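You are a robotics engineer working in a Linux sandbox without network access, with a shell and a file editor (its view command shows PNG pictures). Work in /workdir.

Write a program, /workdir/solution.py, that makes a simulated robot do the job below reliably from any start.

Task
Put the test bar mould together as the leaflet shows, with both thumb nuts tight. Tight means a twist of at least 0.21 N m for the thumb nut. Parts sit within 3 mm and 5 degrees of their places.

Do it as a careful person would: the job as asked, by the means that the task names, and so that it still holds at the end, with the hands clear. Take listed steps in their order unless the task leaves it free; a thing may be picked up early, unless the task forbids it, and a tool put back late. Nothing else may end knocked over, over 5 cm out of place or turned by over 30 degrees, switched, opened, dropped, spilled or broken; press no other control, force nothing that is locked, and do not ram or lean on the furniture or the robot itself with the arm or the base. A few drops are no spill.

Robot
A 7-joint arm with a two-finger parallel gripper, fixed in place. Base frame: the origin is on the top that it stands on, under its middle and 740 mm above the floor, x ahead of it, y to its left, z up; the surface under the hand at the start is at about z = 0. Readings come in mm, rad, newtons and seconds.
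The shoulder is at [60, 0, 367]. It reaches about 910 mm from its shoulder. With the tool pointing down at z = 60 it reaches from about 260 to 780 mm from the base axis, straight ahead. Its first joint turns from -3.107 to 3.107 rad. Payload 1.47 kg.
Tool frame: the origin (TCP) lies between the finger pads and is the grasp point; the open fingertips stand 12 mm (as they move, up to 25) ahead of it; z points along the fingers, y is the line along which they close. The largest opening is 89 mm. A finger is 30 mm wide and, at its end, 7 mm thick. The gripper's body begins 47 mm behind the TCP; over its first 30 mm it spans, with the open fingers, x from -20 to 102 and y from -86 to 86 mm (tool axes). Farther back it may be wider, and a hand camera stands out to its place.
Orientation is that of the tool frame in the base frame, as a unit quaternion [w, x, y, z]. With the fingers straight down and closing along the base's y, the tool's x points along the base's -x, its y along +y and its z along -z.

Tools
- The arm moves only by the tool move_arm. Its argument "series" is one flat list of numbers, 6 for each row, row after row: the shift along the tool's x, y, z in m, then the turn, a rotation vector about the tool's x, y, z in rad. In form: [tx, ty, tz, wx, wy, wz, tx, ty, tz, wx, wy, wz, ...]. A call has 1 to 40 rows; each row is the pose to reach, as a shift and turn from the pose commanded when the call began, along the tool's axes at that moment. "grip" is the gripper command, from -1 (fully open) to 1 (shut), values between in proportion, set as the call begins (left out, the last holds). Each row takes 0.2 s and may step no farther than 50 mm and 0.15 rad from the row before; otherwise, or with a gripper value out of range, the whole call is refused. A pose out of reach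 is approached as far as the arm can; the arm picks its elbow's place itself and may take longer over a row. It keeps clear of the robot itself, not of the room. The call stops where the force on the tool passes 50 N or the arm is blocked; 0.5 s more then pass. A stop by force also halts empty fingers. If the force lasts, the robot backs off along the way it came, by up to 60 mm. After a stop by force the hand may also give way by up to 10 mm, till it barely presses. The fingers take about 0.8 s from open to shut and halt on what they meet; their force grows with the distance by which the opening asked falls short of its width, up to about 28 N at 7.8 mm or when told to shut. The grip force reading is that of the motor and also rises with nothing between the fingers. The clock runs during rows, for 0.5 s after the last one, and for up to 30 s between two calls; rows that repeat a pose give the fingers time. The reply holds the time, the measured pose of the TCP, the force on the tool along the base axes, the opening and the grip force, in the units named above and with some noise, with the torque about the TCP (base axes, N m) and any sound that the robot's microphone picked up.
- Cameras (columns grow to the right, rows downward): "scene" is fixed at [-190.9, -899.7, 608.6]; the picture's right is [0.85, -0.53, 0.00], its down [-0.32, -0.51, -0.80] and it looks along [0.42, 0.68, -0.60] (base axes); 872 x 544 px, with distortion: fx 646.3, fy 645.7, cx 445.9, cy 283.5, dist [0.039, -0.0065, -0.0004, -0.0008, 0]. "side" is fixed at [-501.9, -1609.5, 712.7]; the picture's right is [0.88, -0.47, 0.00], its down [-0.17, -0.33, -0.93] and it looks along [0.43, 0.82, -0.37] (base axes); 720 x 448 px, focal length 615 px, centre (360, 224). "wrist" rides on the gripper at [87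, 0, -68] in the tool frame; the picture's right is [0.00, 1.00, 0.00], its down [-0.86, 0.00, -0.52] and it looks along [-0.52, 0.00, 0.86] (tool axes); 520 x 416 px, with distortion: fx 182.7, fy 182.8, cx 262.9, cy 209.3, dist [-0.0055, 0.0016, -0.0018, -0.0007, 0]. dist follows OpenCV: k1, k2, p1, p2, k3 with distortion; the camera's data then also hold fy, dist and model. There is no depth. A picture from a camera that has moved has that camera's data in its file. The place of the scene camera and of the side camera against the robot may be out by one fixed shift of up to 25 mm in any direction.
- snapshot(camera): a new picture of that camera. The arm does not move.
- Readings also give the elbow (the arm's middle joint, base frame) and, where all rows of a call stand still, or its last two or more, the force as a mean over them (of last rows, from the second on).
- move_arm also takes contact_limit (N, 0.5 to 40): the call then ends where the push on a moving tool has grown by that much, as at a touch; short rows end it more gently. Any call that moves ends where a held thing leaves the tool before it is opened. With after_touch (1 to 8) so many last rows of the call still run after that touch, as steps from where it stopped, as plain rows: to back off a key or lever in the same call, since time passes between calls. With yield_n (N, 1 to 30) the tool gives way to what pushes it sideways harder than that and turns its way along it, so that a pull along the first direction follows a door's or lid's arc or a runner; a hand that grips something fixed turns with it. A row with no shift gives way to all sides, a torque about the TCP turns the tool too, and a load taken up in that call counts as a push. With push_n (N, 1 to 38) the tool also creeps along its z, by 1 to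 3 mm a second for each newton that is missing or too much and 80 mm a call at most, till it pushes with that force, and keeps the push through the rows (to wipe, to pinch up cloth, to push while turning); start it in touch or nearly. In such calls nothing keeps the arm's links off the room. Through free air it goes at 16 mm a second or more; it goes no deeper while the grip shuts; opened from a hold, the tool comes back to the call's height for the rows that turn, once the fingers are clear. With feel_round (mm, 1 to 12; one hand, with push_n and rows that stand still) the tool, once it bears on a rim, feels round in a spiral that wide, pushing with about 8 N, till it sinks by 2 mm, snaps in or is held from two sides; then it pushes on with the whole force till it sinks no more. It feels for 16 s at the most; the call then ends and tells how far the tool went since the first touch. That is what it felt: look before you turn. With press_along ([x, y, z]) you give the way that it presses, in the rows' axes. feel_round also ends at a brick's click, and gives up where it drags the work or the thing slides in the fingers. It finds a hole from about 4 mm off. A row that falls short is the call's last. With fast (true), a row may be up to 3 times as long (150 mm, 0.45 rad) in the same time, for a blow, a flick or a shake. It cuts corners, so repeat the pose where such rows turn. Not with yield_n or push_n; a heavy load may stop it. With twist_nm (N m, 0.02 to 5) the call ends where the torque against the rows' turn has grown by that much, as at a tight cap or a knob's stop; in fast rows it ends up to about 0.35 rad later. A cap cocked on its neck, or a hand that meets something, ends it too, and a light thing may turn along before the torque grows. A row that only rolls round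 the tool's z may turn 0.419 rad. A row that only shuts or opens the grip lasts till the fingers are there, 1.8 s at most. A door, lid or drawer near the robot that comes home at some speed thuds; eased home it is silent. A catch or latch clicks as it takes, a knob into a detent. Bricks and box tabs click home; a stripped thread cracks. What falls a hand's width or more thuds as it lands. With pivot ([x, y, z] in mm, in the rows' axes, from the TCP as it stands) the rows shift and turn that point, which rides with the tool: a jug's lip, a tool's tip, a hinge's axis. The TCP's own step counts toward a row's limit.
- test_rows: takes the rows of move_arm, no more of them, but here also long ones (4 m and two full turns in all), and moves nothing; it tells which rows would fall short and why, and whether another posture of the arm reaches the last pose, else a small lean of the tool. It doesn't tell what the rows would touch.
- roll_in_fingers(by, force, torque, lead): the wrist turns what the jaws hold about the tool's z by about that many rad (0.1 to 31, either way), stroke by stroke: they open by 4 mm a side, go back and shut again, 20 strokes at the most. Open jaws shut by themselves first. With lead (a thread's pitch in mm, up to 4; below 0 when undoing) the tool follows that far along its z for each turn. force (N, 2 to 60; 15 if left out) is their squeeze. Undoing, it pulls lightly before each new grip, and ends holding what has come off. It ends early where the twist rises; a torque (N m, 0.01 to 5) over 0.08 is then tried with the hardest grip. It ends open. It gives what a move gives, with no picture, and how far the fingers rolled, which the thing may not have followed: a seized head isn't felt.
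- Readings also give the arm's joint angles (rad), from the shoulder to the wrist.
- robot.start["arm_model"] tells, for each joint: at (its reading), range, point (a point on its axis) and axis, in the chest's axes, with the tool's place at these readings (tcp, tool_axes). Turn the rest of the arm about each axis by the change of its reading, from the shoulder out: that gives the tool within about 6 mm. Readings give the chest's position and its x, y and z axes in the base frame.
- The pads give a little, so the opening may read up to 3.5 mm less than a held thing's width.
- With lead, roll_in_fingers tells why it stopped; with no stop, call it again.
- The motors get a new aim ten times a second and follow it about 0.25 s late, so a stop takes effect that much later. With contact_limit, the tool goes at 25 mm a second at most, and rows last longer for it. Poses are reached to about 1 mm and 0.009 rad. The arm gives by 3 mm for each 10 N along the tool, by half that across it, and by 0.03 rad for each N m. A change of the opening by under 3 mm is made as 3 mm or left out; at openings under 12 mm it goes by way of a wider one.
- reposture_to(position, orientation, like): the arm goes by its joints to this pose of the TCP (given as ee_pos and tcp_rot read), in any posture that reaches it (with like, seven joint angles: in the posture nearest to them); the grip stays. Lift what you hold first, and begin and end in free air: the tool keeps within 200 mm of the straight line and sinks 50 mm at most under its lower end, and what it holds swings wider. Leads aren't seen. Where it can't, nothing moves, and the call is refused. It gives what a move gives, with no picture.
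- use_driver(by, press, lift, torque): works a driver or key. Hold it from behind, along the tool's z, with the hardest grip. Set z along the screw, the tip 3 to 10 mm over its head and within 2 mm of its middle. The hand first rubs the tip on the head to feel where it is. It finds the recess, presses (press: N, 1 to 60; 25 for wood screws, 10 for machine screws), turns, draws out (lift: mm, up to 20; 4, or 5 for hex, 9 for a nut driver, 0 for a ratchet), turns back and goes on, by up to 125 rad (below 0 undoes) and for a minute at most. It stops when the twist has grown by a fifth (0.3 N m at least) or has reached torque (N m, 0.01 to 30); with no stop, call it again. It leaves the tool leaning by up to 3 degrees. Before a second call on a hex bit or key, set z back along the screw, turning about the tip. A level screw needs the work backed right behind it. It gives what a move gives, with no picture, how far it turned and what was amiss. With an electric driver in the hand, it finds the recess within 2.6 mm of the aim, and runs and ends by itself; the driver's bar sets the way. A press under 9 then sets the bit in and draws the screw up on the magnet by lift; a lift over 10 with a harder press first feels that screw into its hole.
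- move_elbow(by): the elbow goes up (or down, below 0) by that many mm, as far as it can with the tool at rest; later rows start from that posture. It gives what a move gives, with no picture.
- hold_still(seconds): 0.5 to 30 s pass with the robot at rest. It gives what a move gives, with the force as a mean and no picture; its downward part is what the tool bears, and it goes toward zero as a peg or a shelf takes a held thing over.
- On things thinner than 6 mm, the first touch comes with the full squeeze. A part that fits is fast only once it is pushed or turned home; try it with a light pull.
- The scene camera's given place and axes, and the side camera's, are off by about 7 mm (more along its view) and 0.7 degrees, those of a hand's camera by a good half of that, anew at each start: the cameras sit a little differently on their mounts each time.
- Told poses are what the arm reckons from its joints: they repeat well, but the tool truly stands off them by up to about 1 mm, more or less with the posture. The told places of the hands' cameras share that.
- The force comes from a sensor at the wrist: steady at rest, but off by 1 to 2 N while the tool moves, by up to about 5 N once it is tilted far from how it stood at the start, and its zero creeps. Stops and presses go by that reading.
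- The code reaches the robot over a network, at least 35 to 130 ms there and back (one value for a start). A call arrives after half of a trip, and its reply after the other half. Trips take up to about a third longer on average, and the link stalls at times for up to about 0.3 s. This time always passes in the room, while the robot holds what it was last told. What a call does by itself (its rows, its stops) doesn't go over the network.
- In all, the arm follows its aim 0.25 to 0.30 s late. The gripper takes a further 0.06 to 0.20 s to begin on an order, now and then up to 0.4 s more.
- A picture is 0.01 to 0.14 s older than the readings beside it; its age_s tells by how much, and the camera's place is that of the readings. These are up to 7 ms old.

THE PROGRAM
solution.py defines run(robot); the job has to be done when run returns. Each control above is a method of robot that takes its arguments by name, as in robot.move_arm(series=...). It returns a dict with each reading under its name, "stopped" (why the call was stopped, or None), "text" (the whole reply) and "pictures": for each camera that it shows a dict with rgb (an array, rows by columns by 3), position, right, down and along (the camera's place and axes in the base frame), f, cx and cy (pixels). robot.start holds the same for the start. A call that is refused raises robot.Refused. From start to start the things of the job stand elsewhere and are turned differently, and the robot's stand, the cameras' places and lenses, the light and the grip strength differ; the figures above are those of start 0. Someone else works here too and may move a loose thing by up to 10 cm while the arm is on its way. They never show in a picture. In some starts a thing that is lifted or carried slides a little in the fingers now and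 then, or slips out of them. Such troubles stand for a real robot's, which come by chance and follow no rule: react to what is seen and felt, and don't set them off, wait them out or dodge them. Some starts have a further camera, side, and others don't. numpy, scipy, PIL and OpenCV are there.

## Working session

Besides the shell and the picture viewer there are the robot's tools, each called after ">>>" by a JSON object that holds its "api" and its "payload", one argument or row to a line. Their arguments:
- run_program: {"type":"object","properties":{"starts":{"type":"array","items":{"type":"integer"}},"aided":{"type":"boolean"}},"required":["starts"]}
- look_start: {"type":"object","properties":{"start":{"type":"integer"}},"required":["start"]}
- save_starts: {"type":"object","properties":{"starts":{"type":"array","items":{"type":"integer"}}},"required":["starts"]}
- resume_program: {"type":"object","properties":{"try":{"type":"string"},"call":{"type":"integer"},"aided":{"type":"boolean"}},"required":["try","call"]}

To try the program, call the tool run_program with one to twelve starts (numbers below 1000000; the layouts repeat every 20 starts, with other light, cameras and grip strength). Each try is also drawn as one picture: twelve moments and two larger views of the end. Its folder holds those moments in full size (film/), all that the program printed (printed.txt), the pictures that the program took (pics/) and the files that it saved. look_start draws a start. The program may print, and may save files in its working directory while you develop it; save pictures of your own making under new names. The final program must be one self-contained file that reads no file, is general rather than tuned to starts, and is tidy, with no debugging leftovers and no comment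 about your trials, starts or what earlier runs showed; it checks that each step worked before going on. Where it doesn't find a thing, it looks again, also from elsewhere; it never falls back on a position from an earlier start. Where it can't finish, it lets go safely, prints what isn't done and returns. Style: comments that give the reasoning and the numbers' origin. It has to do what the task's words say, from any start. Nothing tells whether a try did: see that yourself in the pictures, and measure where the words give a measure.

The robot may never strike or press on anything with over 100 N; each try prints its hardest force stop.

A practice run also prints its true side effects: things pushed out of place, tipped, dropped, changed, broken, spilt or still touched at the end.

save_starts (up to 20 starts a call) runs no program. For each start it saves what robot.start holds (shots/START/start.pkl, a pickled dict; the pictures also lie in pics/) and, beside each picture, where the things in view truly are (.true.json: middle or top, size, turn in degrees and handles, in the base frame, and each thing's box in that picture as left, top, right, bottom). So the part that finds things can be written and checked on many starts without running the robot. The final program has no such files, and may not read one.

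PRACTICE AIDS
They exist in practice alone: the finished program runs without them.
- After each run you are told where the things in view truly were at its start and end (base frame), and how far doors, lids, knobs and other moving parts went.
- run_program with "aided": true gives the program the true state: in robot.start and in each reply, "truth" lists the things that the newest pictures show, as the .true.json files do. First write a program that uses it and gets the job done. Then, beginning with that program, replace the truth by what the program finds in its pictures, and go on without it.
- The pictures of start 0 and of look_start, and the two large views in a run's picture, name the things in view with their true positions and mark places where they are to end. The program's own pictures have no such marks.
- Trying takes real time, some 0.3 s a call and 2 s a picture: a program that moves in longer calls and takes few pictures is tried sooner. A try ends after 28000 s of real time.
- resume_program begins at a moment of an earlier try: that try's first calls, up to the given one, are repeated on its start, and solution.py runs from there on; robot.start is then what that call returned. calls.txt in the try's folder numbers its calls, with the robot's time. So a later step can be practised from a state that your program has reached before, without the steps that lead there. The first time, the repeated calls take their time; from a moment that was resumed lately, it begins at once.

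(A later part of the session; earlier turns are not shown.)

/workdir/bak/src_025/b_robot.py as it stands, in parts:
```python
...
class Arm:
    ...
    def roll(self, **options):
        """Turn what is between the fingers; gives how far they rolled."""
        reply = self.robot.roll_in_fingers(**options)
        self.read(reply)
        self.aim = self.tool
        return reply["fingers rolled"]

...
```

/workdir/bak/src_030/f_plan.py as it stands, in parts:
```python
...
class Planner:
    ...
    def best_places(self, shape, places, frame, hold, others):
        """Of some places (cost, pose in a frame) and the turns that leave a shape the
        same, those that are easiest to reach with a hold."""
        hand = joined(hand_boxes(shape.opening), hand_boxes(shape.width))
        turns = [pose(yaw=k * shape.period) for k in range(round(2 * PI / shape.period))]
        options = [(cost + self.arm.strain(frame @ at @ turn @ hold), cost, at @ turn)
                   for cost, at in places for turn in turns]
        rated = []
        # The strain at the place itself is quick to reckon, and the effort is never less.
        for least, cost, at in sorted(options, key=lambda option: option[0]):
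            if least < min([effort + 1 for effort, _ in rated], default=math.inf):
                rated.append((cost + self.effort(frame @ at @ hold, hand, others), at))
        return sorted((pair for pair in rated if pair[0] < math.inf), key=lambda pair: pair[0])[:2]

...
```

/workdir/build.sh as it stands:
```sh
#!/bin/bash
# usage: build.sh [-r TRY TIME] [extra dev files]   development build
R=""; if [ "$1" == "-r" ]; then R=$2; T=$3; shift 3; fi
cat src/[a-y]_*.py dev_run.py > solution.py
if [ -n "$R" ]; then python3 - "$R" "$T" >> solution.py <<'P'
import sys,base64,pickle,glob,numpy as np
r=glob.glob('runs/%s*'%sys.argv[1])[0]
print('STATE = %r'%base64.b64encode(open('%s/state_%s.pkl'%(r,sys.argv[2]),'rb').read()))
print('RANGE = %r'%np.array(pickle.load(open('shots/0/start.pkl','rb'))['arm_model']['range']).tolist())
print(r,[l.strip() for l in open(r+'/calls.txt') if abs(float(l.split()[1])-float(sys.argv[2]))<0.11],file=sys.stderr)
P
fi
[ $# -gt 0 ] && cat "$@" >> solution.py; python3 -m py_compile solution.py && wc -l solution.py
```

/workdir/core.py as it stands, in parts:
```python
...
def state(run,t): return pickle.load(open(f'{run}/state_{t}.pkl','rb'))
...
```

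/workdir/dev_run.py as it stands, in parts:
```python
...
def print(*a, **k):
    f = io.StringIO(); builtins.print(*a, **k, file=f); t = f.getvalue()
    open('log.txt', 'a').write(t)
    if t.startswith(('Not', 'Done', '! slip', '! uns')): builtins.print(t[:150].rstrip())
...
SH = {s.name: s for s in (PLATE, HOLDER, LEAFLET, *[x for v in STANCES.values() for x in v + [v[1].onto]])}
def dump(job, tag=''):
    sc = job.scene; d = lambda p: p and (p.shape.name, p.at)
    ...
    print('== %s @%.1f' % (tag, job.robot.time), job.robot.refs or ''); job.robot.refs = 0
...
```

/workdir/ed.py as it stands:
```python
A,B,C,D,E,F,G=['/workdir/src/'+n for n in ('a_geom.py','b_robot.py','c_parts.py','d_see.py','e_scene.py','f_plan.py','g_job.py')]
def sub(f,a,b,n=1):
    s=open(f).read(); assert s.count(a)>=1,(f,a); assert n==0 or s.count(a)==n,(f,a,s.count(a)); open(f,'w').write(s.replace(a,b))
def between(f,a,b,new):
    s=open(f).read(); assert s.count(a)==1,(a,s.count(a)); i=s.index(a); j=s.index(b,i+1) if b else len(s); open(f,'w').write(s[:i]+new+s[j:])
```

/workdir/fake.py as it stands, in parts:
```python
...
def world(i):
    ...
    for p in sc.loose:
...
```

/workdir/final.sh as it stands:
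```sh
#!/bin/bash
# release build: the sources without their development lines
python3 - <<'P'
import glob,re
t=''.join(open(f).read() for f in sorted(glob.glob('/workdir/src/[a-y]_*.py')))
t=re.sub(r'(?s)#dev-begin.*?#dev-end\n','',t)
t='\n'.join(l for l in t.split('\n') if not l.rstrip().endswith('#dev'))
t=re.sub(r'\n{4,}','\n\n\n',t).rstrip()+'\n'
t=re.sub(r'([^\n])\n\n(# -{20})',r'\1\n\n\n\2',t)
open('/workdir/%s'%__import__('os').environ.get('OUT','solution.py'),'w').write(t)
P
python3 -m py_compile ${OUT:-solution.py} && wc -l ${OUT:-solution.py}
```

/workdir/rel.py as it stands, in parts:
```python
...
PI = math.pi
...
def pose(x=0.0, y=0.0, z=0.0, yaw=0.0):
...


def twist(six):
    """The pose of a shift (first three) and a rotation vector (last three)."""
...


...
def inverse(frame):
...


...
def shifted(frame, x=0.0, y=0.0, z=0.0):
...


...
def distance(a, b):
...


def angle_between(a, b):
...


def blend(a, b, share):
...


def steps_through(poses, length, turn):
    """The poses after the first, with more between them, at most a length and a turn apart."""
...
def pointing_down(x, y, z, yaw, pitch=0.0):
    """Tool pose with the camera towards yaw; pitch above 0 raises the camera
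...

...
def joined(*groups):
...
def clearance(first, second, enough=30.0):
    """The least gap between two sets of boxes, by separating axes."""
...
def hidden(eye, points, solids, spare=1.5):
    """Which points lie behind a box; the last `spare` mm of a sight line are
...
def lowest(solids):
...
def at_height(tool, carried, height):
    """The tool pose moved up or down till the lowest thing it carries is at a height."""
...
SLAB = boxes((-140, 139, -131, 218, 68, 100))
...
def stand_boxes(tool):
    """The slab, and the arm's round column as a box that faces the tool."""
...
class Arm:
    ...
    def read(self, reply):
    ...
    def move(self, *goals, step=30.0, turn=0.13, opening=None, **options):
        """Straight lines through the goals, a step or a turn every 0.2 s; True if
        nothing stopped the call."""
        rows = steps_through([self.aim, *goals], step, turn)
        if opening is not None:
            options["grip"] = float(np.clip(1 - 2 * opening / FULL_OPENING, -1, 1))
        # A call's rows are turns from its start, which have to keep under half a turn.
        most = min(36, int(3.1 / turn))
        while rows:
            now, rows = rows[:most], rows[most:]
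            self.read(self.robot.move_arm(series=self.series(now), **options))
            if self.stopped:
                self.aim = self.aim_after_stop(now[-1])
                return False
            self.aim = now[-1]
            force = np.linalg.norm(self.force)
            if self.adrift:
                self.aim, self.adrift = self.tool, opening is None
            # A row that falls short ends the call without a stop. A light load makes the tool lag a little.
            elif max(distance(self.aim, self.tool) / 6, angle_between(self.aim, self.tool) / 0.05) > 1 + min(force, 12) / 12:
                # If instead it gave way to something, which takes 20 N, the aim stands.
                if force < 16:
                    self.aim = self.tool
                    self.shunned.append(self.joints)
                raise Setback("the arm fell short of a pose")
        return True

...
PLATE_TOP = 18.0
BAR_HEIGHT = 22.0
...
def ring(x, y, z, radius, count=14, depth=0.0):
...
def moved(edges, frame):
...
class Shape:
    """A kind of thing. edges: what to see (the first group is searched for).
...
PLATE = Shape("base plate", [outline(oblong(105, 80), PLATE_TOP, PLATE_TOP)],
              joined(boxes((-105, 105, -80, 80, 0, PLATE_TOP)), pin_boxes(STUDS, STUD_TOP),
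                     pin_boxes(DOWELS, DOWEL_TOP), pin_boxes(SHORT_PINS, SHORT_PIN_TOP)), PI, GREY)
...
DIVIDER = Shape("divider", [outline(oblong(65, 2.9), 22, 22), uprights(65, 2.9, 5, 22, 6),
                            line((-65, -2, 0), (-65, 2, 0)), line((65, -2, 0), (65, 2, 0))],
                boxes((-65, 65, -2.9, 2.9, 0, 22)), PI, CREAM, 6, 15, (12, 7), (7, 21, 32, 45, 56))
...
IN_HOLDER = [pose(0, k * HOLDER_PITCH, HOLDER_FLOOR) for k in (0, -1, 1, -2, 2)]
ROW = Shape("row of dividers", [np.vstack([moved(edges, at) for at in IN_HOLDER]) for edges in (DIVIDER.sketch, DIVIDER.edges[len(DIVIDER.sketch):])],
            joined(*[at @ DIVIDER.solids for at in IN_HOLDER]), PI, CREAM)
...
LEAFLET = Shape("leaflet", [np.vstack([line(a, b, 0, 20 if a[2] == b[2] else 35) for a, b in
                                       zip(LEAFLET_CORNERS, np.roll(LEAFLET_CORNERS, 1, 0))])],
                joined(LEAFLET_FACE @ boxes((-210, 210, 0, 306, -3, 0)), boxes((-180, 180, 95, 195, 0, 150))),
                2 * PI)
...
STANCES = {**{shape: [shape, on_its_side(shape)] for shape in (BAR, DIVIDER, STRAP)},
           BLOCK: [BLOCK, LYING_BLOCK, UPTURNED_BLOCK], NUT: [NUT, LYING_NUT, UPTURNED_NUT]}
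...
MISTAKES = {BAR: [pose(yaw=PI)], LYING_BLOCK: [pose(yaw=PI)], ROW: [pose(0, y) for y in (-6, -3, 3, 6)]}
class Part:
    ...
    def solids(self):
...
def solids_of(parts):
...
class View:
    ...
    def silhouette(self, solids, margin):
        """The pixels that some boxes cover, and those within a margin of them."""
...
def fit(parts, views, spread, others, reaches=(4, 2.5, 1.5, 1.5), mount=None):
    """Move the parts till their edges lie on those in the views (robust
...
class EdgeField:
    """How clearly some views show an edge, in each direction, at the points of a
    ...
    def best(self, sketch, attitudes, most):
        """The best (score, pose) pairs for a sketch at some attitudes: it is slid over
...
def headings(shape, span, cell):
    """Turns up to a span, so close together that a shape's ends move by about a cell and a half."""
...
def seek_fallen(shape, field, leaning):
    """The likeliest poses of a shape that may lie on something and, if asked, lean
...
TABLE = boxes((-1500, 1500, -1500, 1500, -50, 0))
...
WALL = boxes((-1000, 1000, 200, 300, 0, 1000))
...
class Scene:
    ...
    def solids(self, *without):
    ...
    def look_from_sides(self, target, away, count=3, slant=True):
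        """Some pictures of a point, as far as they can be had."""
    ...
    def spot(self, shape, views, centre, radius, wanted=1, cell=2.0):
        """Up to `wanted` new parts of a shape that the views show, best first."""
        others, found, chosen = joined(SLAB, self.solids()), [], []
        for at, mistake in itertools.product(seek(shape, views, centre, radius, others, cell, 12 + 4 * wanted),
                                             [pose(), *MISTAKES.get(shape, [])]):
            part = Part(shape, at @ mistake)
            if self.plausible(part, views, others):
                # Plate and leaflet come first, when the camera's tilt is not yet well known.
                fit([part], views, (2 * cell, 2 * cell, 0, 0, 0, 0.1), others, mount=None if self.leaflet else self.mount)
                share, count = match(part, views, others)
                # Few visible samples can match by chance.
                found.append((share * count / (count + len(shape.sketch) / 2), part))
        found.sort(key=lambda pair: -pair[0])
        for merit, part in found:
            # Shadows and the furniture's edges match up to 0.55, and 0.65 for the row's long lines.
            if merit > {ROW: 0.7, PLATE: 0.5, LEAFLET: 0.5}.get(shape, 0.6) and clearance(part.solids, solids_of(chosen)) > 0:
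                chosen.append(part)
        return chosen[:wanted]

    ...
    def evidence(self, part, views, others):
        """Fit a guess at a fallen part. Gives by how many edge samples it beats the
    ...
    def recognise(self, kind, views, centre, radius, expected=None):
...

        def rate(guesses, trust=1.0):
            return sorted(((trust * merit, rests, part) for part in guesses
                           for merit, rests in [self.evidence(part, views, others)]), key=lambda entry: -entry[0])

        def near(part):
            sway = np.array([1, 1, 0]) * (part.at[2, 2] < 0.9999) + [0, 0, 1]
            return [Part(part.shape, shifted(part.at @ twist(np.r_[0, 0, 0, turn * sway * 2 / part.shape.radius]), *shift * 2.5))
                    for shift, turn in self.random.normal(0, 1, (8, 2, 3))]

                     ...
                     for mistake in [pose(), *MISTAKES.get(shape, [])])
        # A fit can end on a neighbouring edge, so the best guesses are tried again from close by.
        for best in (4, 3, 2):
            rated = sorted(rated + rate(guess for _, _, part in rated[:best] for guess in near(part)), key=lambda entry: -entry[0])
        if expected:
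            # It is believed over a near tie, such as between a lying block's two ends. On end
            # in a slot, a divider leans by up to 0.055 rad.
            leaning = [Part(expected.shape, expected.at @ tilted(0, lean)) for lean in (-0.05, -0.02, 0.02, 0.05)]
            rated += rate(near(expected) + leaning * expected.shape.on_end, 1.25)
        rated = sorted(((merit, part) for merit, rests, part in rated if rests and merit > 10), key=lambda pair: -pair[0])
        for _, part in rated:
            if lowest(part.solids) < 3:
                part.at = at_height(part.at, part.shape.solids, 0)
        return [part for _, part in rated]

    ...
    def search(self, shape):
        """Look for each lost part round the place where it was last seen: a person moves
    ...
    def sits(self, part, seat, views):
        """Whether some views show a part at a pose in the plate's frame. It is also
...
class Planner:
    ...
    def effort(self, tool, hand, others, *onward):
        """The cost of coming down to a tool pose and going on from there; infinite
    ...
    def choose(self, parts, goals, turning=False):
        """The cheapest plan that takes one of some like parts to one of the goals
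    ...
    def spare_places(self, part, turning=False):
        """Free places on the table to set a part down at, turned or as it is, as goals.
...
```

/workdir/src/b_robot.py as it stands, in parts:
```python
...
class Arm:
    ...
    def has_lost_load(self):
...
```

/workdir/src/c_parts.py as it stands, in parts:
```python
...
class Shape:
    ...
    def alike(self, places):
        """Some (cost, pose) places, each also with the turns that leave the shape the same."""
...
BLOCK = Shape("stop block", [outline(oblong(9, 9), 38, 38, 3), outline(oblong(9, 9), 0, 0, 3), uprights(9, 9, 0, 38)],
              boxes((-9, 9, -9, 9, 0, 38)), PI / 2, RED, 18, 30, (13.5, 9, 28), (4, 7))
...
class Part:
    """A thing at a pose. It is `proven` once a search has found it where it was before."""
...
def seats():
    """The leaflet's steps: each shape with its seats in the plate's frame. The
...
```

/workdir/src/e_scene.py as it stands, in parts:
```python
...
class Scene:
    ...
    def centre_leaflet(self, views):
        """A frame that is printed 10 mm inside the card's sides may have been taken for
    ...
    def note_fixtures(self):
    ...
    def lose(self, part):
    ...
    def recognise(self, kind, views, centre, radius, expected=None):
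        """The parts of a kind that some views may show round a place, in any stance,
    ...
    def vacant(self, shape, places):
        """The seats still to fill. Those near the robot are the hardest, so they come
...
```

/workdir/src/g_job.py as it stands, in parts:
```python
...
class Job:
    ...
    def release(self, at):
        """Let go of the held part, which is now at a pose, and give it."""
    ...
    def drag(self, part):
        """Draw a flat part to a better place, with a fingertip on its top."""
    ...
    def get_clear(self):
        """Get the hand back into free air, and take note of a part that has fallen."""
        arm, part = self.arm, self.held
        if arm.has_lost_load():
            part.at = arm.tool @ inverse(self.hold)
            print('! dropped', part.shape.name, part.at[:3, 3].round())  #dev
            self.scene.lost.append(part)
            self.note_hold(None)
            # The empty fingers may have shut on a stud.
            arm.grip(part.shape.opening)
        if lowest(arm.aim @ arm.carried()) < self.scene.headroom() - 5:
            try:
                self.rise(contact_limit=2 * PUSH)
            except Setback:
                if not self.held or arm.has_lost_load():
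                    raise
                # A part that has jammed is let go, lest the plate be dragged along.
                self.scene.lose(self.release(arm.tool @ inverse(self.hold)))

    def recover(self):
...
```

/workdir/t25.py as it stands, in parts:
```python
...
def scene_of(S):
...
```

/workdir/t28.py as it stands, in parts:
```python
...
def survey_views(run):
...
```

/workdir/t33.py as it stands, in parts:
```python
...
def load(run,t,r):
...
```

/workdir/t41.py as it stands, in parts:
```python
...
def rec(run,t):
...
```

```bash
cd /workdir && python3 - <<'E'
from ed import *
sub(G,'''                if not self.held or arm.has_lost_load():
                    raise
                # A part that has jammed is let go, lest the plate be dragged along.
                self.scene.lose(self.release(arm.tool @ inverse(self.hold)))
''','''                if not (self.held and arm.stopped) or arm.has_lost_load():
                    raise
                # A part that has jammed is let go, lest the plate be dragged along.
                self.release(arm.tool @ inverse(self.hold))
''')
E
python3 t41.py 049_start74@976.6 >/dev/null; cat > t60.py <<'E'
from t41 import *
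import fake
from t28 import survey_views
S0,V0=survey_views('049_start74')
for t in (949.8,976.6,1011.8):
    sc,kind,V,c,r,e,T=rec('049_start74',t); sc.note_fixtures=lambda:0; sc.centre_leaflet(V0)
    R=sc.recognise(kind,V,c,r,e)
pickle.dump((R[0].shape.name,R[0].at,sc.leaflet.at),open('t60.pkl','wb'))
E
python3 t60.py; cat fake.py | head -50; cat t25.py | head -20
```

```text
recognise stop block [385.  71.] 3 [('43', 'p block', '0.91', '[377.68 59.14 5.68|0.173 0.654 -0.455]'), ('21', 'p block', '0.79', '[377.72 59.17 5.84|0.176 0.656 -0.461]')]
recognise stop block [391.  49.] 3 [('45', 'p block', '0.92', '[377.73 58.91 5.51|-0.424 0.676 -1.955]'), ('27', 'p block', '0.80', '[394.56 50.49 14.76|-1.168 0.289 2.435]')]
recognise stop block [398.  52.] 3 [('46', 'p block', '0.94', '[377.94 59.22 5.33|0.167 0.651 -0.469]'), ('34', 'p block', '0.84', '[394.69 50.29 14.97|-1.174 0.294 2.427]')]
from core import *
import sys,time,io
class Fake:
    class Refused(Exception): pass
    def __init__(s,i):
        s.start=pickle.load(open(f'/workdir/shots/{i}/start.pkl','rb')); s.lim=np.array(s.start['arm_model']['range'])
        s.q=np.array(s.start['joint angles']); s.T=forward(s.q[None])[0][0]; s.gap=89; s.n=0; s.log=[]; s.width=0
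    def reply(s):
        return dict(tcp_rot=np.roll(Rotation.from_matrix(s.T[:3,:3]).as_quat(),1),ee_pos=s.T[:3,3].copy(),force=[0,0,0],torque=[0,0,0],finger_gap=s.gap,stopped=None,text='every row is in reach',**{'joint angles':s.q})
    def move_arm(s,series,grip=None,**k):
        r=np.array(series).reshape(-1,6)*[1e3,1e3,1e3,1,1,1]; T0=s.arm.aim
        for x in r:
            s.T=T0@twist(x); q,c=postures(s.T,s.lim,SLAB)
            if len(q): s.q=q[np.abs(q-s.q).sum(1).argmin()]
        if grip is not None: s.gap=max(s.width,(1-grip)/2*89)
        return s.reply()
    def test_rows(s,series): s.n+=1; return s.reply()
    def reposture_to(s,position,orientation,like):
        s.q=np.array(like); s.T=np.eye(4); s.T[:3,:3]=Rotation.from_quat(np.roll(orientation,-1)).as_matrix(); s.T[:3,3]=position; s.log.append(position); return s.reply()
def world(i):
    r=Fake(i); j=Job(r); r.arm=j.arm; sc=j.scene; sc.plate,sc.leaflet,sc.loose=truth(i)
    if sc.leaflet is None: sc.leaflet=Part(LEAFLET,sc.plate.at@pose(0,320-96.5))
    for p in sc.loose:
        if p.shape is BAR and carry(inverse(p.at),sc.plate.at[:3,3])[1]>0: p.at=p.at@pose(yaw=PI)
    d=[p.at for p in sc.loose if p.shape is DIVIDER]; sc.holder=Part(HOLDER,pose(*np.mean(d,0)[:2,3],0,heading(d[0])))
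    sc.told_mount=NOM
    sc.outline_table(); sc.note_fixtures(); return r,j
if __name__=='__main__':
  for i in map(int,sys.argv[1:]):
    r,j=world(i); sc=j.scene; arm=j.arm; out=[]; t=time.time()
    for shape,places in seats():
        for seat in sorted(places,key=lambda at:(sc.plate.at@at)[0,3]):
            parts=[p for p in sc.loose if p.shape is shape]; part=parts[0]
            goals=[(0,seat)]+([(z/3,pose(z=z)@seat) for z in (4,8,12,15)] if shape is DIVIDER else [])
            r.width=0; arm.grip(shape.opening); r.n=0
            with contextlib.redirect_stdout(io.StringIO()) as f: plan=j.planner.choose(parts,shape.alike(goals))
            msg=shape.name.split()[-1][:3]
            if plan:
                part,part.at,hold,goal=plan; msg+='%.0f'%float(f.getvalue().split()[1]); r.log=[]
                t0=time.time(); f2=io.StringIO()
                try:
                  with contextlib.redirect_stdout(f2):
                    j.travel(part.at@hold); msg+=':%d'%len(r.log); r.log=[]; arm.move(part.at@hold); r.width=shape.width; arm.grip(0); j.note_hold(part,hold); sc.loose.remove(part); j.rise()
                    aside=sc.plate.at@shifted(goal,x=-goal[0,3])@hold; o=aside[:2,3]-SHOULDER[:2]
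                    arm.travel(sc.obstacles(),j.over(shifted(aside,*(25*o/np.linalg.norm(o))))); j.travel(sc.plate.at@goal@hold); msg+='%d'%len(r.log); arm.move(sc.plate.at@goal@hold)
                except Setback as e: msg+=' NOWAY'
                msg+=''.join('[%s]'%l.split()[1] for l in f2.getvalue().splitlines() if l.startswith('trip') and l.split()[1]!='80')+'/%.0fs'%(time.time()-t0)
                j.note_hold(None); j.rise()
            else: msg+=' NOPLAN'
            if part in sc.loose: sc.loose.remove(part)
from core import *
import sys,time
def scene_of(S):
    sc=Scene(None,None); u=lambda p: p and Part(SH[p[0]],p[1])
    sc.mount,sc.told_mount=S['m'],S['t']; sc.plate,sc.leaflet,sc.holder,held=map(u,S['one']); sc.loose=[u(p) for p in S['loose']]; [sc.place(SH[k],a) for k,a in S['placed']]
    sc.lost=[u(p) for p in S.get('lost',[])]
    return sc
def near_views(run,t,n,opening,c,far=260):
    run='runs/'+run; S=state(run,t); i=pic_index(run,t); V=[st_view(run,S,k,opening) for k in range(i,min(i+n,len(wrist_files(run))))]
    return S,[v for v in V if np.linalg.norm(v.eye[:3,3]-c)<far and abs(v.pixels(np.array([c],float))[0]-[260,170]).max()<170]
def sheet(V,parts,sc,c,r=70,k=3):
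    row=[]
    for v in V:
        u=np.clip(v.pixels(np.array([c],float))[0].astype(int)-r,0,[520-2*r,416-2*r]); row.append(overlay(v,parts,joined(SLAB,sc.solids()),k,(*u,*(u+2*r))))
    return np.hstack(row+[row[0]*0]*(3-len(row)))
if __name__=='__main__':
  rows=[]
  for run,t,op,c,kind in [('028_start14',527.7,40,(311,-154,10),NUT),('028_start10',418.7,30,(265,-331,10),BLOCK),('028_start2',None,46,(273,69,20),BAR)]:
    if t is None: t=[float(f.split('_')[-1][:-4]) for f in glob.glob('runs/'+run+'/state_*')]; t=min(x for x in t if x>119)
    S,V=near_views(run,t,12,op,c,330); V=V[:3]; sc=scene_of(S); t0=time.time()
```

```bash
cd /workdir && cat > t61.py <<'E'
from fake import *
from t25 import scene_of
S=state('runs/049_start74',976.6); r,j=world(14); sc=scene_of(S); sc.robot=r; sc.arm=j.arm; j.scene=j.planner.scene=sc; j.arm.table=S['table']
n,at,sc.leaflet.at=pickle.load(open('t60.pkl','rb')); sc.note_fixtures(); p=Part(SH[n],at); sc.loose.append(p); print(n)
seat=sc.vacant(BLOCK,dict(seats())[BLOCK])[0]
P=j.planner
t=time.time()
print(P.choose([p],BLOCK.alike([(0,seat)])) is not None,time.time()-t)
print(P.choose([p],P.spare_places(p)) is not None,time.time()-t)
try: print(P.drag(p))
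except Setback as e: print(e)
E
python3 t61.py
```

```text
stop block
False 7.743116855621338
plan 11.5 stop block (377.9,59.2,5.6|152.2) [14.96 0.00 -38.78|0.000 -0.700 0.000] (-249.8,184.4,-0.0|-179.9) 0
True 8.957252979278564
(array([[ -0.025,  -0.617,   0.787, -22.606],
       [ -0.595,  -0.623,  -0.507,   3.379],
       [  0.803,  -0.481,  -0.352,  58.579],
       [  0.   ,   0.   ,   0.   ,   1.   ]]), array([-24.749,  24.749]))
```

```bash
cd /workdir && sed -n 1,94p src/a_geom.py && OUT=rel.py ./final.sh && awk 'length>120{print FILENAME":"FNR": "length": "$0}' rel.py
```

```text
"""Put the test bar mould together in the leaflet's order: end bars, dividers,
stop blocks, clamp straps, thumb nuts.

Every part is found in the hand camera's pictures by fitting its known edges.
Before a part goes in, it and the mould are measured in one picture, so the
errors of arm and camera cancel; it is then lowered under a force limit.
Lengths are in mm, angles in rad, poses are 4 x 4 matrices in the base frame.
"""
import collections
import contextlib
import copy
import functools
import heapq
import itertools
import math

import cv2
import numpy as np
from scipy.sparse import csr_matrix
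from scipy.sparse.csgraph import dijkstra
from scipy.spatial import cKDTree
from scipy.spatial.distance import cdist
from scipy.spatial.transform import Rotation

PI = math.pi


class Setback(Exception):
    """A step did not work; it can be tried again after a new look."""


# ------------------------------------------------------------------ geometry

def pose(x=0.0, y=0.0, z=0.0, yaw=0.0):
    c, s = math.cos(yaw), math.sin(yaw)
    return np.array([[c, -s, 0, x], [s, c, 0, y], [0, 0, 1, z], [0, 0, 0, 1.0]])


def twist(six):
    """The pose of a shift (first three) and a rotation vector (last three)."""
    out = np.eye(4)
    out[:3, :3] = Rotation.from_rotvec(six[3:]).as_matrix()
    out[:3, 3] = six[:3]
    return out


def tilted(pitch, roll=0.0):
    """A turn about x, then one about y, which takes the +x end down."""
    return twist([0, 0, 0, 0, pitch, 0]) @ twist([0, 0, 0, roll, 0, 0])


def untwist(frame):
    return np.r_[frame[:3, 3], Rotation.from_matrix(frame[:3, :3]).as_rotvec()]


def inverse(frame):
    return np.linalg.inv(frame)


def carry(frame, points):
    return np.asarray(points, float) @ frame[:3, :3].T + frame[:3, 3]


def shifted(frame, x=0.0, y=0.0, z=0.0):
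    return pose(x, y, z) @ frame


def heading(frame):
    return math.atan2(frame[1, 0], frame[0, 0])


def levelled(frame):
    return pose(*frame[:3, 3], heading(frame))


def distance(a, b):
    return float(np.linalg.norm(a[:3, 3] - b[:3, 3]))


def angle_between(a, b):
    return float(np.linalg.norm(untwist(inverse(a) @ b)[3:]))


def blend(a, b, share):
    return a @ twist(untwist(inverse(a) @ b) * share)


def steps_through(poses, length, turn):
    """The poses after the first, with more between them, at most a length and a turn apart."""
    out = []
    for a, b in zip(poses, poses[1:]):
        count = max(1, math.ceil(max(distance(a, b) / length, angle_between(a, b) / turn)))
        out += [blend(a, b, k / count) for k in range(1, count + 1)]
    return out
2228 rel.py
rel.py:355: 124:         return (all(values.max() < values[[0, -1]].max() + limit for values, limit in zip((lean, height, overhang), limits))
rel.py:378: 121:         pairs = np.vstack([np.c_[np.repeat(near[:, 0], near.shape[1]), near.ravel()], [(0, k + 1) for k in range(ends)]])
rel.py:380: 128:         lengths = 0.1 + np.linalg.norm((q[first] - q[second]) * self.WEIGHTS, axis=1) * (1 + 0.1 * (cost[first] + cost[second]))
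rel.py:474: 125:             elif max(distance(self.aim, self.tool) / 6, angle_between(self.aim, self.tool) / 0.05) > 1 + min(force, 12) / 12:
rel.py:650: 122:         return [(cost, at @ pose(yaw=k * self.period)) for cost, at in places for k in range(round(2 * PI / self.period))]
rel.py:722: 150: ROW = Shape("row of dividers", [np.vstack([moved(edges, at) for at in IN_HOLDER]) for edges in (DIVIDER.sketch, DIVIDER.edges[len(DIVIDER.sketch):])],
rel.py:803: 123: CUBE_EDGES = np.vstack([np.roll(np.linspace((-1, y, z), (1, y, z), 120), k, 1) for y, z in oblong(1, 1) for k in range(3)])
rel.py:967: 128:     on, around = (sum(int((view.patches & view.silhouette(part.solids, margin)).sum()) for view in views) for margin in (2, 15))
rel.py:1001: 121:         medians.append(np.median(np.c_[logs[:, ::2] - logs[:, 1:2], logs[:, 1]], 0) if len(logs) else np.full(3, np.nan))
rel.py:1106: 123:         return [(best[y, x], pose(*(self.centre + (np.array([x, y]) - size // 2) * self.cell), best_lift[y, x] * self.cell)
rel.py:1118: 123:     return [at for _, at in field.best(shape.sketch, [pose(yaw=yaw) for yaw in headings(shape, shape.period, cell)], most)]
rel.py:1233: 127:             blind = hidden(eye, target + ring(0, 0, 0, 0.3 * away)[:, :3], joined(stand_boxes(tool), self.solids()), 70).mean()
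rel.py:1277: 122:                 fit([part], views, (2 * cell, 2 * cell, 0, 0, 0, 0.1), others, mount=None if self.leaflet else self.mount)
rel.py:1284: 126:             if merit > {ROW: 0.7, PLATE: 0.5, LEAFLET: 0.5}.get(shape, 0.6) and clearance(part.solids, solids_of(chosen)) > 0:
rel.py:1339: 127:         self.arm.fixtures = joined(SLAB, shifted(TABLE, z=PLATE_TOP + BAR_HEIGHT), self.leaflet.solids, self.leaflet.at @ WALL)
rel.py:1433: 122:         fit([part], views, (4, 4, 4, leans * 6 / max(width, height), leans * 5 / max(length, height), 5 / length), others)
rel.py:1464: 121:         field = EdgeField(views, centre, radius, kind.radius + 25, np.arange(0, 100 if expected else 70, 3.0), others, 3)
rel.py:1472: 129:             return [Part(part.shape, shifted(part.at @ twist(np.r_[0, 0, 0, turn * sway * 2 / part.shape.radius]), *shift * 2.5))
rel.py:1475: 125:         rated = rate(Part(shape, at @ mistake) for shape in STANCES[kind] for at in seek_fallen(shape, field, bool(expected))
rel.py:1479: 131:             rated = sorted(rated + rate(guess for _, _, part in rated[:best] for guess in near(part)), key=lambda entry: -entry[0])
rel.py:1485: 122:         rated = sorted(((merit, part) for merit, rests, part in rated if rests and merit > 10), key=lambda pair: -pair[0])
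rel.py:1561: 126:         return self.sits(part, seat, views) or self.sits(part, seat, self.look_from_sides((self.plate.at @ seat)[:3, 3], 170))
rel.py:1566: 129:         return sorted((seat for seat in places if not any(kind is shape and distance(at, seat) < 1 for kind, at in self.placed)),
rel.py:1590: 121: LEANS = [(0, 1.0), (0.3, 0.85), (0.5, 1.12), (0.8, 0.7), (0.8, -0.57), (1.2, -0.72), (1.3, -0.45), (1.5, -0.1), (1.5, 0)]
rel.py:1607: 122:         tips = pointing_down(0, 0, shape.height - depth + 15 * abs(math.sin(pitch)), PI * (turning and pitch <= 0), pitch)
rel.py:1620: 121:             if bite < min(0.65 * shape.size[0], 25 + 6 * abs(offset)) or clearance(hold @ behind_pads, shape.solids) < 2:
rel.py:1650: 123:         way = [tool, blend(tool, entry, 0.5), entry, blend(entry, top, 0.3), top] + steps_through([tool, *onward], 40, 0.3)
rel.py:1712: 124:                 costs.append(abs(reach - 420) / 100 + ((130 - room) / 50) ** 2 + math.hypot(*(spot - part.at[:2, 3])) / 400)
rel.py:1716: 128:                   for at in (pose(*spot, 0, yaw) for yaw in np.arange(8) * PI / 4) if clearance(at @ shape.solids, others) > 20]
rel.py:1732: 124:         return min(self.effort(at @ pose(yaw=yaw) @ hold, hand, others) for yaw in ((0,) if shape.period > PI else (0, PI)))
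rel.py:1743: 135:             end, rooms = part.at[:2, 3] + shift, [clearance(shifted(body, *step), others) for step in np.linspace(shift, 0 * shift, 8)]
rel.py:1760: 129:             options.append((cost + 3 * share ** 2 + pitch + self.effort(tool, hand, others, shifted(tool, *shift)), tool, shift))
```

```bash
cd /workdir && mkdir -p bak/c10 && cp src/*.py bak/c10/ && python3 - <<'E'
from ed import *
sub(B,'''        return (all(values.max() < values[[0, -1]].max() + limit for values, limit in zip((lean, height, overhang), limits))
                and cdist(path[1:], self.refused, "chebyshev").min(initial=1) > 0.15''','''        excess = [values.max() - values[[0, -1]].max() for values in (lean, height, overhang)]
        return (np.less(excess, limits).all() and cdist(path[1:], self.refused, "chebyshev").min(initial=1) > 0.15''')
sub(B,'''        pairs = np.vstack([np.c_[np.repeat(near[:, 0], near.shape[1]), near.ravel()], [(0, k + 1) for k in range(ends)]])
        first, second = np.unique(np.sort(pairs), axis=0).T
        lengths = 0.1 + np.linalg.norm((q[first] - q[second]) * self.WEIGHTS, axis=1) * (1 + 0.1 * (cost[first] + cost[second]))
''','''        pairs = np.vstack([np.c_[np.repeat(near[:, 0], near.shape[1]), near.ravel()],
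                           [(0, k + 1) for k in range(ends)]])
        first, second = np.unique(np.sort(pairs), axis=0).T
        spans = np.linalg.norm((q[first] - q[second]) * self.WEIGHTS, axis=1)
        lengths = 0.1 + spans * (1 + 0.1 * (cost[first] + cost[second]))
''')
sub(B,'''            force = np.linalg.norm(self.force)
''','''            force = np.linalg.norm(self.force)
            lag = max(distance(self.aim, self.tool) / 6, angle_between(self.aim, self.tool) / 0.05)
''')
sub(B,'''            elif max(distance(self.aim, self.tool) / 6, angle_between(self.aim, self.tool) / 0.05) > 1 + min(force, 12) / 12:''','''            elif lag > 1 + min(force, 12) / 12:''')
sub(C,'''        return [(cost, at @ pose(yaw=k * self.period)) for cost, at in places for k in range(round(2 * PI / self.period))]''','''        return [(cost, at @ pose(yaw=k * self.period))
                for cost, at in places for k in range(round(2 * PI / self.period))]''')
sub(C,'''ROW = Shape("row of dividers", [np.vstack([moved(edges, at) for at in IN_HOLDER]) for edges in (DIVIDER.sketch, DIVIDER.edges[len(DIVIDER.sketch):])],
''','''ROW = Shape("row of dividers", [np.vstack([moved(edges, at) for at in IN_HOLDER])
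                                for edges in np.split(DIVIDER.edges, [len(DIVIDER.sketch)])],
''')
sub(D,'''CUBE_EDGES = np.vstack([np.roll(np.linspace((-1, y, z), (1, y, z), 120), k, 1) for y, z in oblong(1, 1) for k in range(3)])''','''CUBE_EDGES = np.vstack([np.roll(np.linspace((-1, y, z), (1, y, z), 120), k, 1)
                        for y, z in oblong(1, 1) for k in range(3)])''')
sub(D,'''    on, around = (sum(int((view.patches & view.silhouette(part.solids, margin)).sum()) for view in views) for margin in (2, 15))''','''    on, around = (sum(int((view.patches & view.silhouette(part.solids, margin)).sum()) for view in views)
                  for margin in (2, 15))''')
sub(D,'''        medians.append(np.median(np.c_[logs[:, ::2] - logs[:, 1:2], logs[:, 1]], 0) if len(logs) else np.full(3, np.nan))''','''        tints = np.c_[logs[:, ::2] - logs[:, 1:2], logs[:, 1]]
        medians.append(np.median(tints, 0) if len(tints) else np.full(3, np.nan))''')
sub(D,'''        return [(best[y, x], pose(*(self.centre + (np.array([x, y]) - size // 2) * self.cell), best_lift[y, x] * self.cell)
                 @ attitudes[int(best_attitude[y, x])]) for y, x in peaks[np.argsort(-best[tuple(peaks.T)])[:most]]]''','''        corner = pose(*(self.centre - size // 2 * self.cell))
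        return [(best[y, x], corner @ pose(*self.cell * np.array([x, y, best_lift[y, x]]))
                 @ attitudes[int(best_attitude[y, x])]) for y, x in peaks[np.argsort(-best[tuple(peaks.T)])[:most]]]''')
sub(D,'''    return [at for _, at in field.best(shape.sketch, [pose(yaw=yaw) for yaw in headings(shape, shape.period, cell)], most)]''','''    attitudes = [pose(yaw=yaw) for yaw in headings(shape, shape.period, cell)]
    return [at for _, at in field.best(shape.sketch, attitudes, most)]''')
sub(E,'''            blind = hidden(eye, target + ring(0, 0, 0, 0.3 * away)[:, :3], joined(stand_boxes(tool), self.solids()), 70).mean()''','''            around = target + ring(0, 0, 0, 0.3 * away)[:, :3]
            blind = hidden(eye, around, joined(stand_boxes(tool), self.solids()), 70).mean()''')
sub(E,'''                fit([part], views, (2 * cell, 2 * cell, 0, 0, 0, 0.1), others, mount=None if self.leaflet else self.mount)''','''                mount = None if self.leaflet else self.mount
                fit([part], views, (2 * cell, 2 * cell, 0, 0, 0, 0.1), others, mount=mount)''')
sub(E,'''        for merit, part in found:
            # Shadows and the furniture's edges match up to 0.55, and 0.65 for the row's long lines.
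            if merit > {ROW: 0.7, PLATE: 0.5, LEAFLET: 0.5}.get(shape, 0.6) and clearance(part.solids, solids_of(chosen)) > 0:''','''        # Shadows and the furniture's edges match up to 0.55, and 0.65 for the row's long lines.
        least = {ROW: 0.7, PLATE: 0.5, LEAFLET: 0.5}.get(shape, 0.6)
        for merit, part in found:
            if merit > least and clearance(part.solids, solids_of(chosen)) > 0:''')
sub(E,'''        self.arm.fixtures = joined(SLAB, shifted(TABLE, z=PLATE_TOP + BAR_HEIGHT), self.leaflet.solids, self.leaflet.at @ WALL)''','''        self.arm.fixtures = joined(SLAB, shifted(TABLE, z=PLATE_TOP + BAR_HEIGHT), self.leaflet.solids,
                                   self.leaflet.at @ WALL)''')
sub(E,'''        fit([part], views, (4, 4, 4, leans * 6 / max(width, height), leans * 5 / max(length, height), 5 / length), others)''','''        sway = (6 / max(width, height), 5 / max(length, height)) if leans else (0, 0)
        fit([part], views, (4, 4, 4, *sway, 5 / length), others)''')
sub(E,'''        field = EdgeField(views, centre, radius, kind.radius + 25, np.arange(0, 100 if expected else 70, 3.0), others, 3)
''','''        heights = np.arange(0, 100 if expected else 70, 3.0)
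        field = EdgeField(views, centre, radius, kind.radius + 25, heights, others, 3)
''')
sub(E,'''            return sorted(((trust * merit, rests, part) for part in guesses
                           for merit, rests in [self.evidence(part, views, others)]), key=lambda entry: -entry[0])
''','''            for part in guesses:
                merit, rests = self.evidence(part, views, others)
                rated.append((trust * merit, rests, part))
            rated.sort(key=lambda entry: -entry[0])
''')
sub(E,'''        def rate(guesses, trust=1.0):''','''        rated = []

        def rate(guesses, trust=1.0):''')
sub(E,'''others, 3)

        rated = []''','''others, 3)
        rated = []''')
sub(E,'''            sway = np.array([1, 1, 0]) * (part.at[2, 2] < 0.9999) + [0, 0, 1]
            return [Part(part.shape, shifted(part.at @ twist(np.r_[0, 0, 0, turn * sway * 2 / part.shape.radius]), *shift * 2.5))
''','''            sway = (np.array([1, 1, 0]) * (part.at[2, 2] < 0.9999) + [0, 0, 1]) * 2 / part.shape.radius
            return [Part(part.shape, shifted(part.at @ twist(np.r_[0, 0, 0, turn * sway]), *shift * 2.5))
''')
sub(E,'''        rated = rate(Part(shape, at @ mistake) for shape in STANCES[kind] for at in seek_fallen(shape, field, bool(expected))
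                     for mistake in [pose(), *MISTAKES.get(shape, [])])''','''        rate(Part(shape, at @ mistake) for shape in STANCES[kind] for at in seek_fallen(shape, field, bool(expected))
             for mistake in [pose(), *MISTAKES.get(shape, [])])''')
sub(E,'''            rated = sorted(rated + rate(guess for _, _, part in rated[:best] for guess in near(part)), key=lambda entry: -entry[0])''','''            rate([guess for _, _, part in rated[:best] for guess in near(part)])''')
sub(E,'''            rated += rate(near(expected) + leaning * expected.shape.on_end, 1.25)
        rated = sorted(((merit, part) for merit, rests, part in rated if rests and merit > 10), key=lambda pair: -pair[0])
''','''            rate(near(expected) + leaning * expected.shape.on_end, 1.25)
        found = [part for merit, rests, part in rated if rests and merit > 10]
        rated = [(merit, part) for merit, rests, part in rated if rests and merit > 10]  #dev
''')
sub(E,'''        for _, part in rated:
            if lowest(part.solids) < 3:
                part.at = at_height(part.at, part.shape.solids, 0)
        return [part for _, part in rated]''','''        for part in found:
            if lowest(part.solids) < 3:
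                part.at = at_height(part.at, part.shape.solids, 0)
        return found''')
sub(E,'''        return self.sits(part, seat, views) or self.sits(part, seat, self.look_from_sides((self.plate.at @ seat)[:3, 3], 170))''','''        return (self.sits(part, seat, views)
                or self.sits(part, seat, self.look_from_sides((self.plate.at @ seat)[:3, 3], 170)))''')
sub(E,'''        return sorted((seat for seat in places if not any(kind is shape and distance(at, seat) < 1 for kind, at in self.placed)),
''','''        filled = [at for kind, at in self.placed if kind is shape]
        return sorted((seat for seat in places if all(distance(at, seat) >= 1 for at in filled)),
''')
sub(F,'''(0.8, -0.57), (1.2, -0.72), (1.3, -0.45), (1.5, -0.1), (1.5, 0)]''','''(0.8, -0.57),
         (1.2, -0.72), (1.3, -0.45), (1.5, -0.1), (1.5, 0)]''')
sub(F,'''        tips = pointing_down(0, 0, shape.height - depth + 15 * abs(math.sin(pitch)), PI * (turning and pitch <= 0), pitch)''','''        height = shape.height - depth + 15 * abs(math.sin(pitch))
        tips = pointing_down(0, 0, height, PI * (turning and pitch <= 0), pitch)''')
sub(F,'''            if bite < min(0.65 * shape.size[0], 25 + 6 * abs(offset)) or clearance(hold @ behind_pads, shape.solids) < 2:
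                continue
            found.append((cost + 30 / bite, hold))''','''            needed = min(0.65 * shape.size[0], 25 + 6 * abs(offset))
            if bite >= needed and clearance(hold @ behind_pads, shape.solids) >= 2:
                found.append((cost + 30 / bite, hold))''')
sub(F,'''        way = [tool, blend(tool, entry, 0.5), entry, blend(entry, top, 0.3), top] + steps_through([tool, *onward], 40, 0.3)''','''        way = [tool, blend(tool, entry, 0.5), entry, blend(entry, top, 0.3), top]
        way += steps_through([tool, *onward], 40, 0.3)''')
sub(F,'''                costs.append(abs(reach - 420) / 100 + ((130 - room) / 50) ** 2 + math.hypot(*(spot - part.at[:2, 3])) / 400)''','''                costs.append(abs(reach - 420) / 100 + ((130 - room) / 50) ** 2 + math.dist(spot, part.at[:2, 3]) / 400)''')
sub(F,'''                  for at in (pose(*spot, 0, yaw) for yaw in np.arange(8) * PI / 4) if clearance(at @ shape.solids, others) > 20]''','''                  for at in (pose(*spot, 0, yaw) for yaw in np.arange(8) * PI / 4)
                  if clearance(at @ shape.solids, others) > 20]''')
sub(F,'''        return min(self.effort(at @ pose(yaw=yaw) @ hold, hand, others) for yaw in ((0,) if shape.period > PI else (0, PI)))''','''        yaws = (0,) if shape.period > PI else (0, PI)
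        return min(self.effort(at @ pose(yaw=yaw) @ hold, hand, others) for yaw in yaws)''')
sub(F,'''            end, rooms = part.at[:2, 3] + shift, [clearance(shifted(body, *step), others) for step in np.linspace(shift, 0 * shift, 8)]
''','''            end = part.at[:2, 3] + shift
            rooms = [clearance(shifted(body, *step), others) for step in np.linspace(shift, 0 * shift, 8)]
''')
sub(F,'''            options.append((cost + 3 * share ** 2 + pitch + self.effort(tool, hand, others, shifted(tool, *shift)), tool, shift))''','''            effort = self.effort(tool, hand, others, shifted(tool, *shift))
            options.append((cost + 3 * share ** 2 + pitch + effort, tool, shift))''')
E
OUT=rel.py ./final.sh && awk 'length>120{print FILENAME":"FNR": "length": "$0}' rel.py; python3 t60.py; python3 - <<'E'
import ast,re,collections
src=open('/workdir/rel.py').read(); T=ast.parse(src)
names=collections.Counter(re.findall(r'[A-Za-z_]\w*',re.sub(r'(?s)""".*?"""|#[^\n]*','',src)))
for n in ast.walk(T):
    if isinstance(n,(ast.FunctionDef,ast.ClassDef)) and names[n.name]<2: print('unused',n.name)
    if isinstance(n,ast.Name) and isinstance(n.ctx,ast.Store) and names[n.id]<2 and n.id!='_': print('unused var',n.id,n.lineno)
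    if isinstance(n,ast.alias) and names[(n.asname or n.name)]<2: print('unused import',n.name)
    if isinstance(n,ast.FunctionDef):
        used=collections.Counter(x.id for x in ast.walk(n) if isinstance(x,ast.Name) and isinstance(x.ctx,ast.Load))
        for x in [x.id for x in ast.walk(n) if isinstance(x,ast.Name) and isinstance(x.ctx,ast.Store)]+[a.arg for a in n.args.args]:
            if not used[x] and x not in('_','self'): print('unused local',n.name,x)
print([l for l in src.split('\n') if re.search(r'print\(|dump|TAG|show\(|six\(|open\(',l)])
E
```

```text
2256 rel.py
recognise stop block [385.  71.] 3 [('43', 'p block', '0.91', '[377.68 59.14 5.68|0.173 0.654 -0.455]'), ('21', 'p block', '0.79', '[377.72 59.17 5.84|0.176 0.656 -0.461]')]
recognise stop block [391.  49.] 3 [('45', 'p block', '0.92', '[377.73 58.91 5.51|-0.424 0.676 -1.955]'), ('27', 'p block', '0.80', '[394.56 50.49 14.76|-1.168 0.289 2.435]')]
recognise stop block [398.  52.] 3 [('46', 'p block', '0.94', '[377.94 59.22 5.33|0.167 0.651 -0.469]'), ('34', 'p block', '0.84', '[394.69 50.29 14.97|-1.174 0.294 2.427]')]
unused run
['                print("Trying again:", trouble)', '        print("Done: the mould is together and both thumb nuts are tight.")', '        print("Not done: the %s (%s)." % (", ".join(shape.name + "s" for shape, _ in steps), trouble))']
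```

```bash
cd /workdir && grep -n -i -E "trial|start [0-9]|run [0-9]|earlier|before|showed|seen in|observed|tried|debug|TODO|practice" rel.py | cut -c1-170; sed -n '/^def run/,$p' rel.py
```

```text
5:Before a part goes in, it and the mould are measured in one picture, so the
29:    """A step did not work; it can be tried again after a new look."""
178:# to wrist, wrist to TCP, each in the frame of the joint before it.
385:            totals, before = dijkstra(graph, directed=False, indices=0, return_predecessors=True)
390:                path.insert(0, before[path[0]])
776:    """A thing at a pose. It is `proven` once a search has found it where it was before."""
941:        before, top, after = (slope[index, best + k] for k in range(3))
942:        offset = steps[best + 1] + 0.25 * np.clip((before - after) / (2 * (before - 2 * top + after) - 1e-9), -1, 1)
1063:    tried = []
1069:        tried.append((share - (0.02 + 6 / (count + 1)) * bool(tried), share, part.at))
1070:        if tried[0][1] > good:
1072:    _, share, part.at = max(tried, key=lambda entry: entry[0])
1182:# How far a part's pose may be off in its own axes before a fit, for fit().
1232:    def look_at(self, target, away, earlier, slant):
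1234:        another side than in the earlier views. A slant view tells heights better."""
1245:            alike = [math.cos(yaw - heading(view.tool)) for view in earlier]
1249:                close = [0.7 - np.linalg.norm(eye - view.eye[:3, 3]) / away for view in earlier]
1423:            others, before = joined(SLAB, self.solids(part, self.holder)), part.at
1427:            # overruled this look before, half of the part's edges may be lost in shade.
1431:                part.at = before
1496:        # A fit can end on a neighbouring edge, so the best guesses are tried again from close by.
1820:# tried again and turned a little; on a second visit, moved that much to each side.
1973:        # The camera can't tell how it has slid or swung in this hold, so it is tried to either side.
def run(robot):
    job, steps = Job(robot), seats()
    try:
        job.persist(job.scene.survey)
        while steps:
            job.complete(*steps[0])
            steps.pop(0)
        print("Done: the mould is together and both thumb nuts are tight.")
    except job.troubles as trouble:
        print("Not done: the %s (%s)." % (", ".join(shape.name + "s" for shape, _ in steps), trouble))
    job.let_go()
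```

```bash
cd /workdir && ./build.sh && python3 fake.py 1 4 2>&1 | tail -3
```

```text
2360 solution.py
1 96 bar1:27/0s bar0:15/0s div9:27/1s div2:19/0s div3:25/0s div2:17/0s div3:36/0s blo2:211/1s blo2:18/0s blo4:38/0s str3:110/0s str2:19/0s nut1:212/0s s1.3/2.8 nut0:212/1s s-1.8/2.8
4 54 bar1:16/0s bar4:39/0s div1:35/0s div2:15/0s div2:15/0s div2:15/0s div1:15/0s blo1:17/0s blo2:17/0s blo2:16/0s str2:19/0s str6:112/0s nut0:211/0s s-1.8/2.8 nut1:210/0s s1.3/2.8
```

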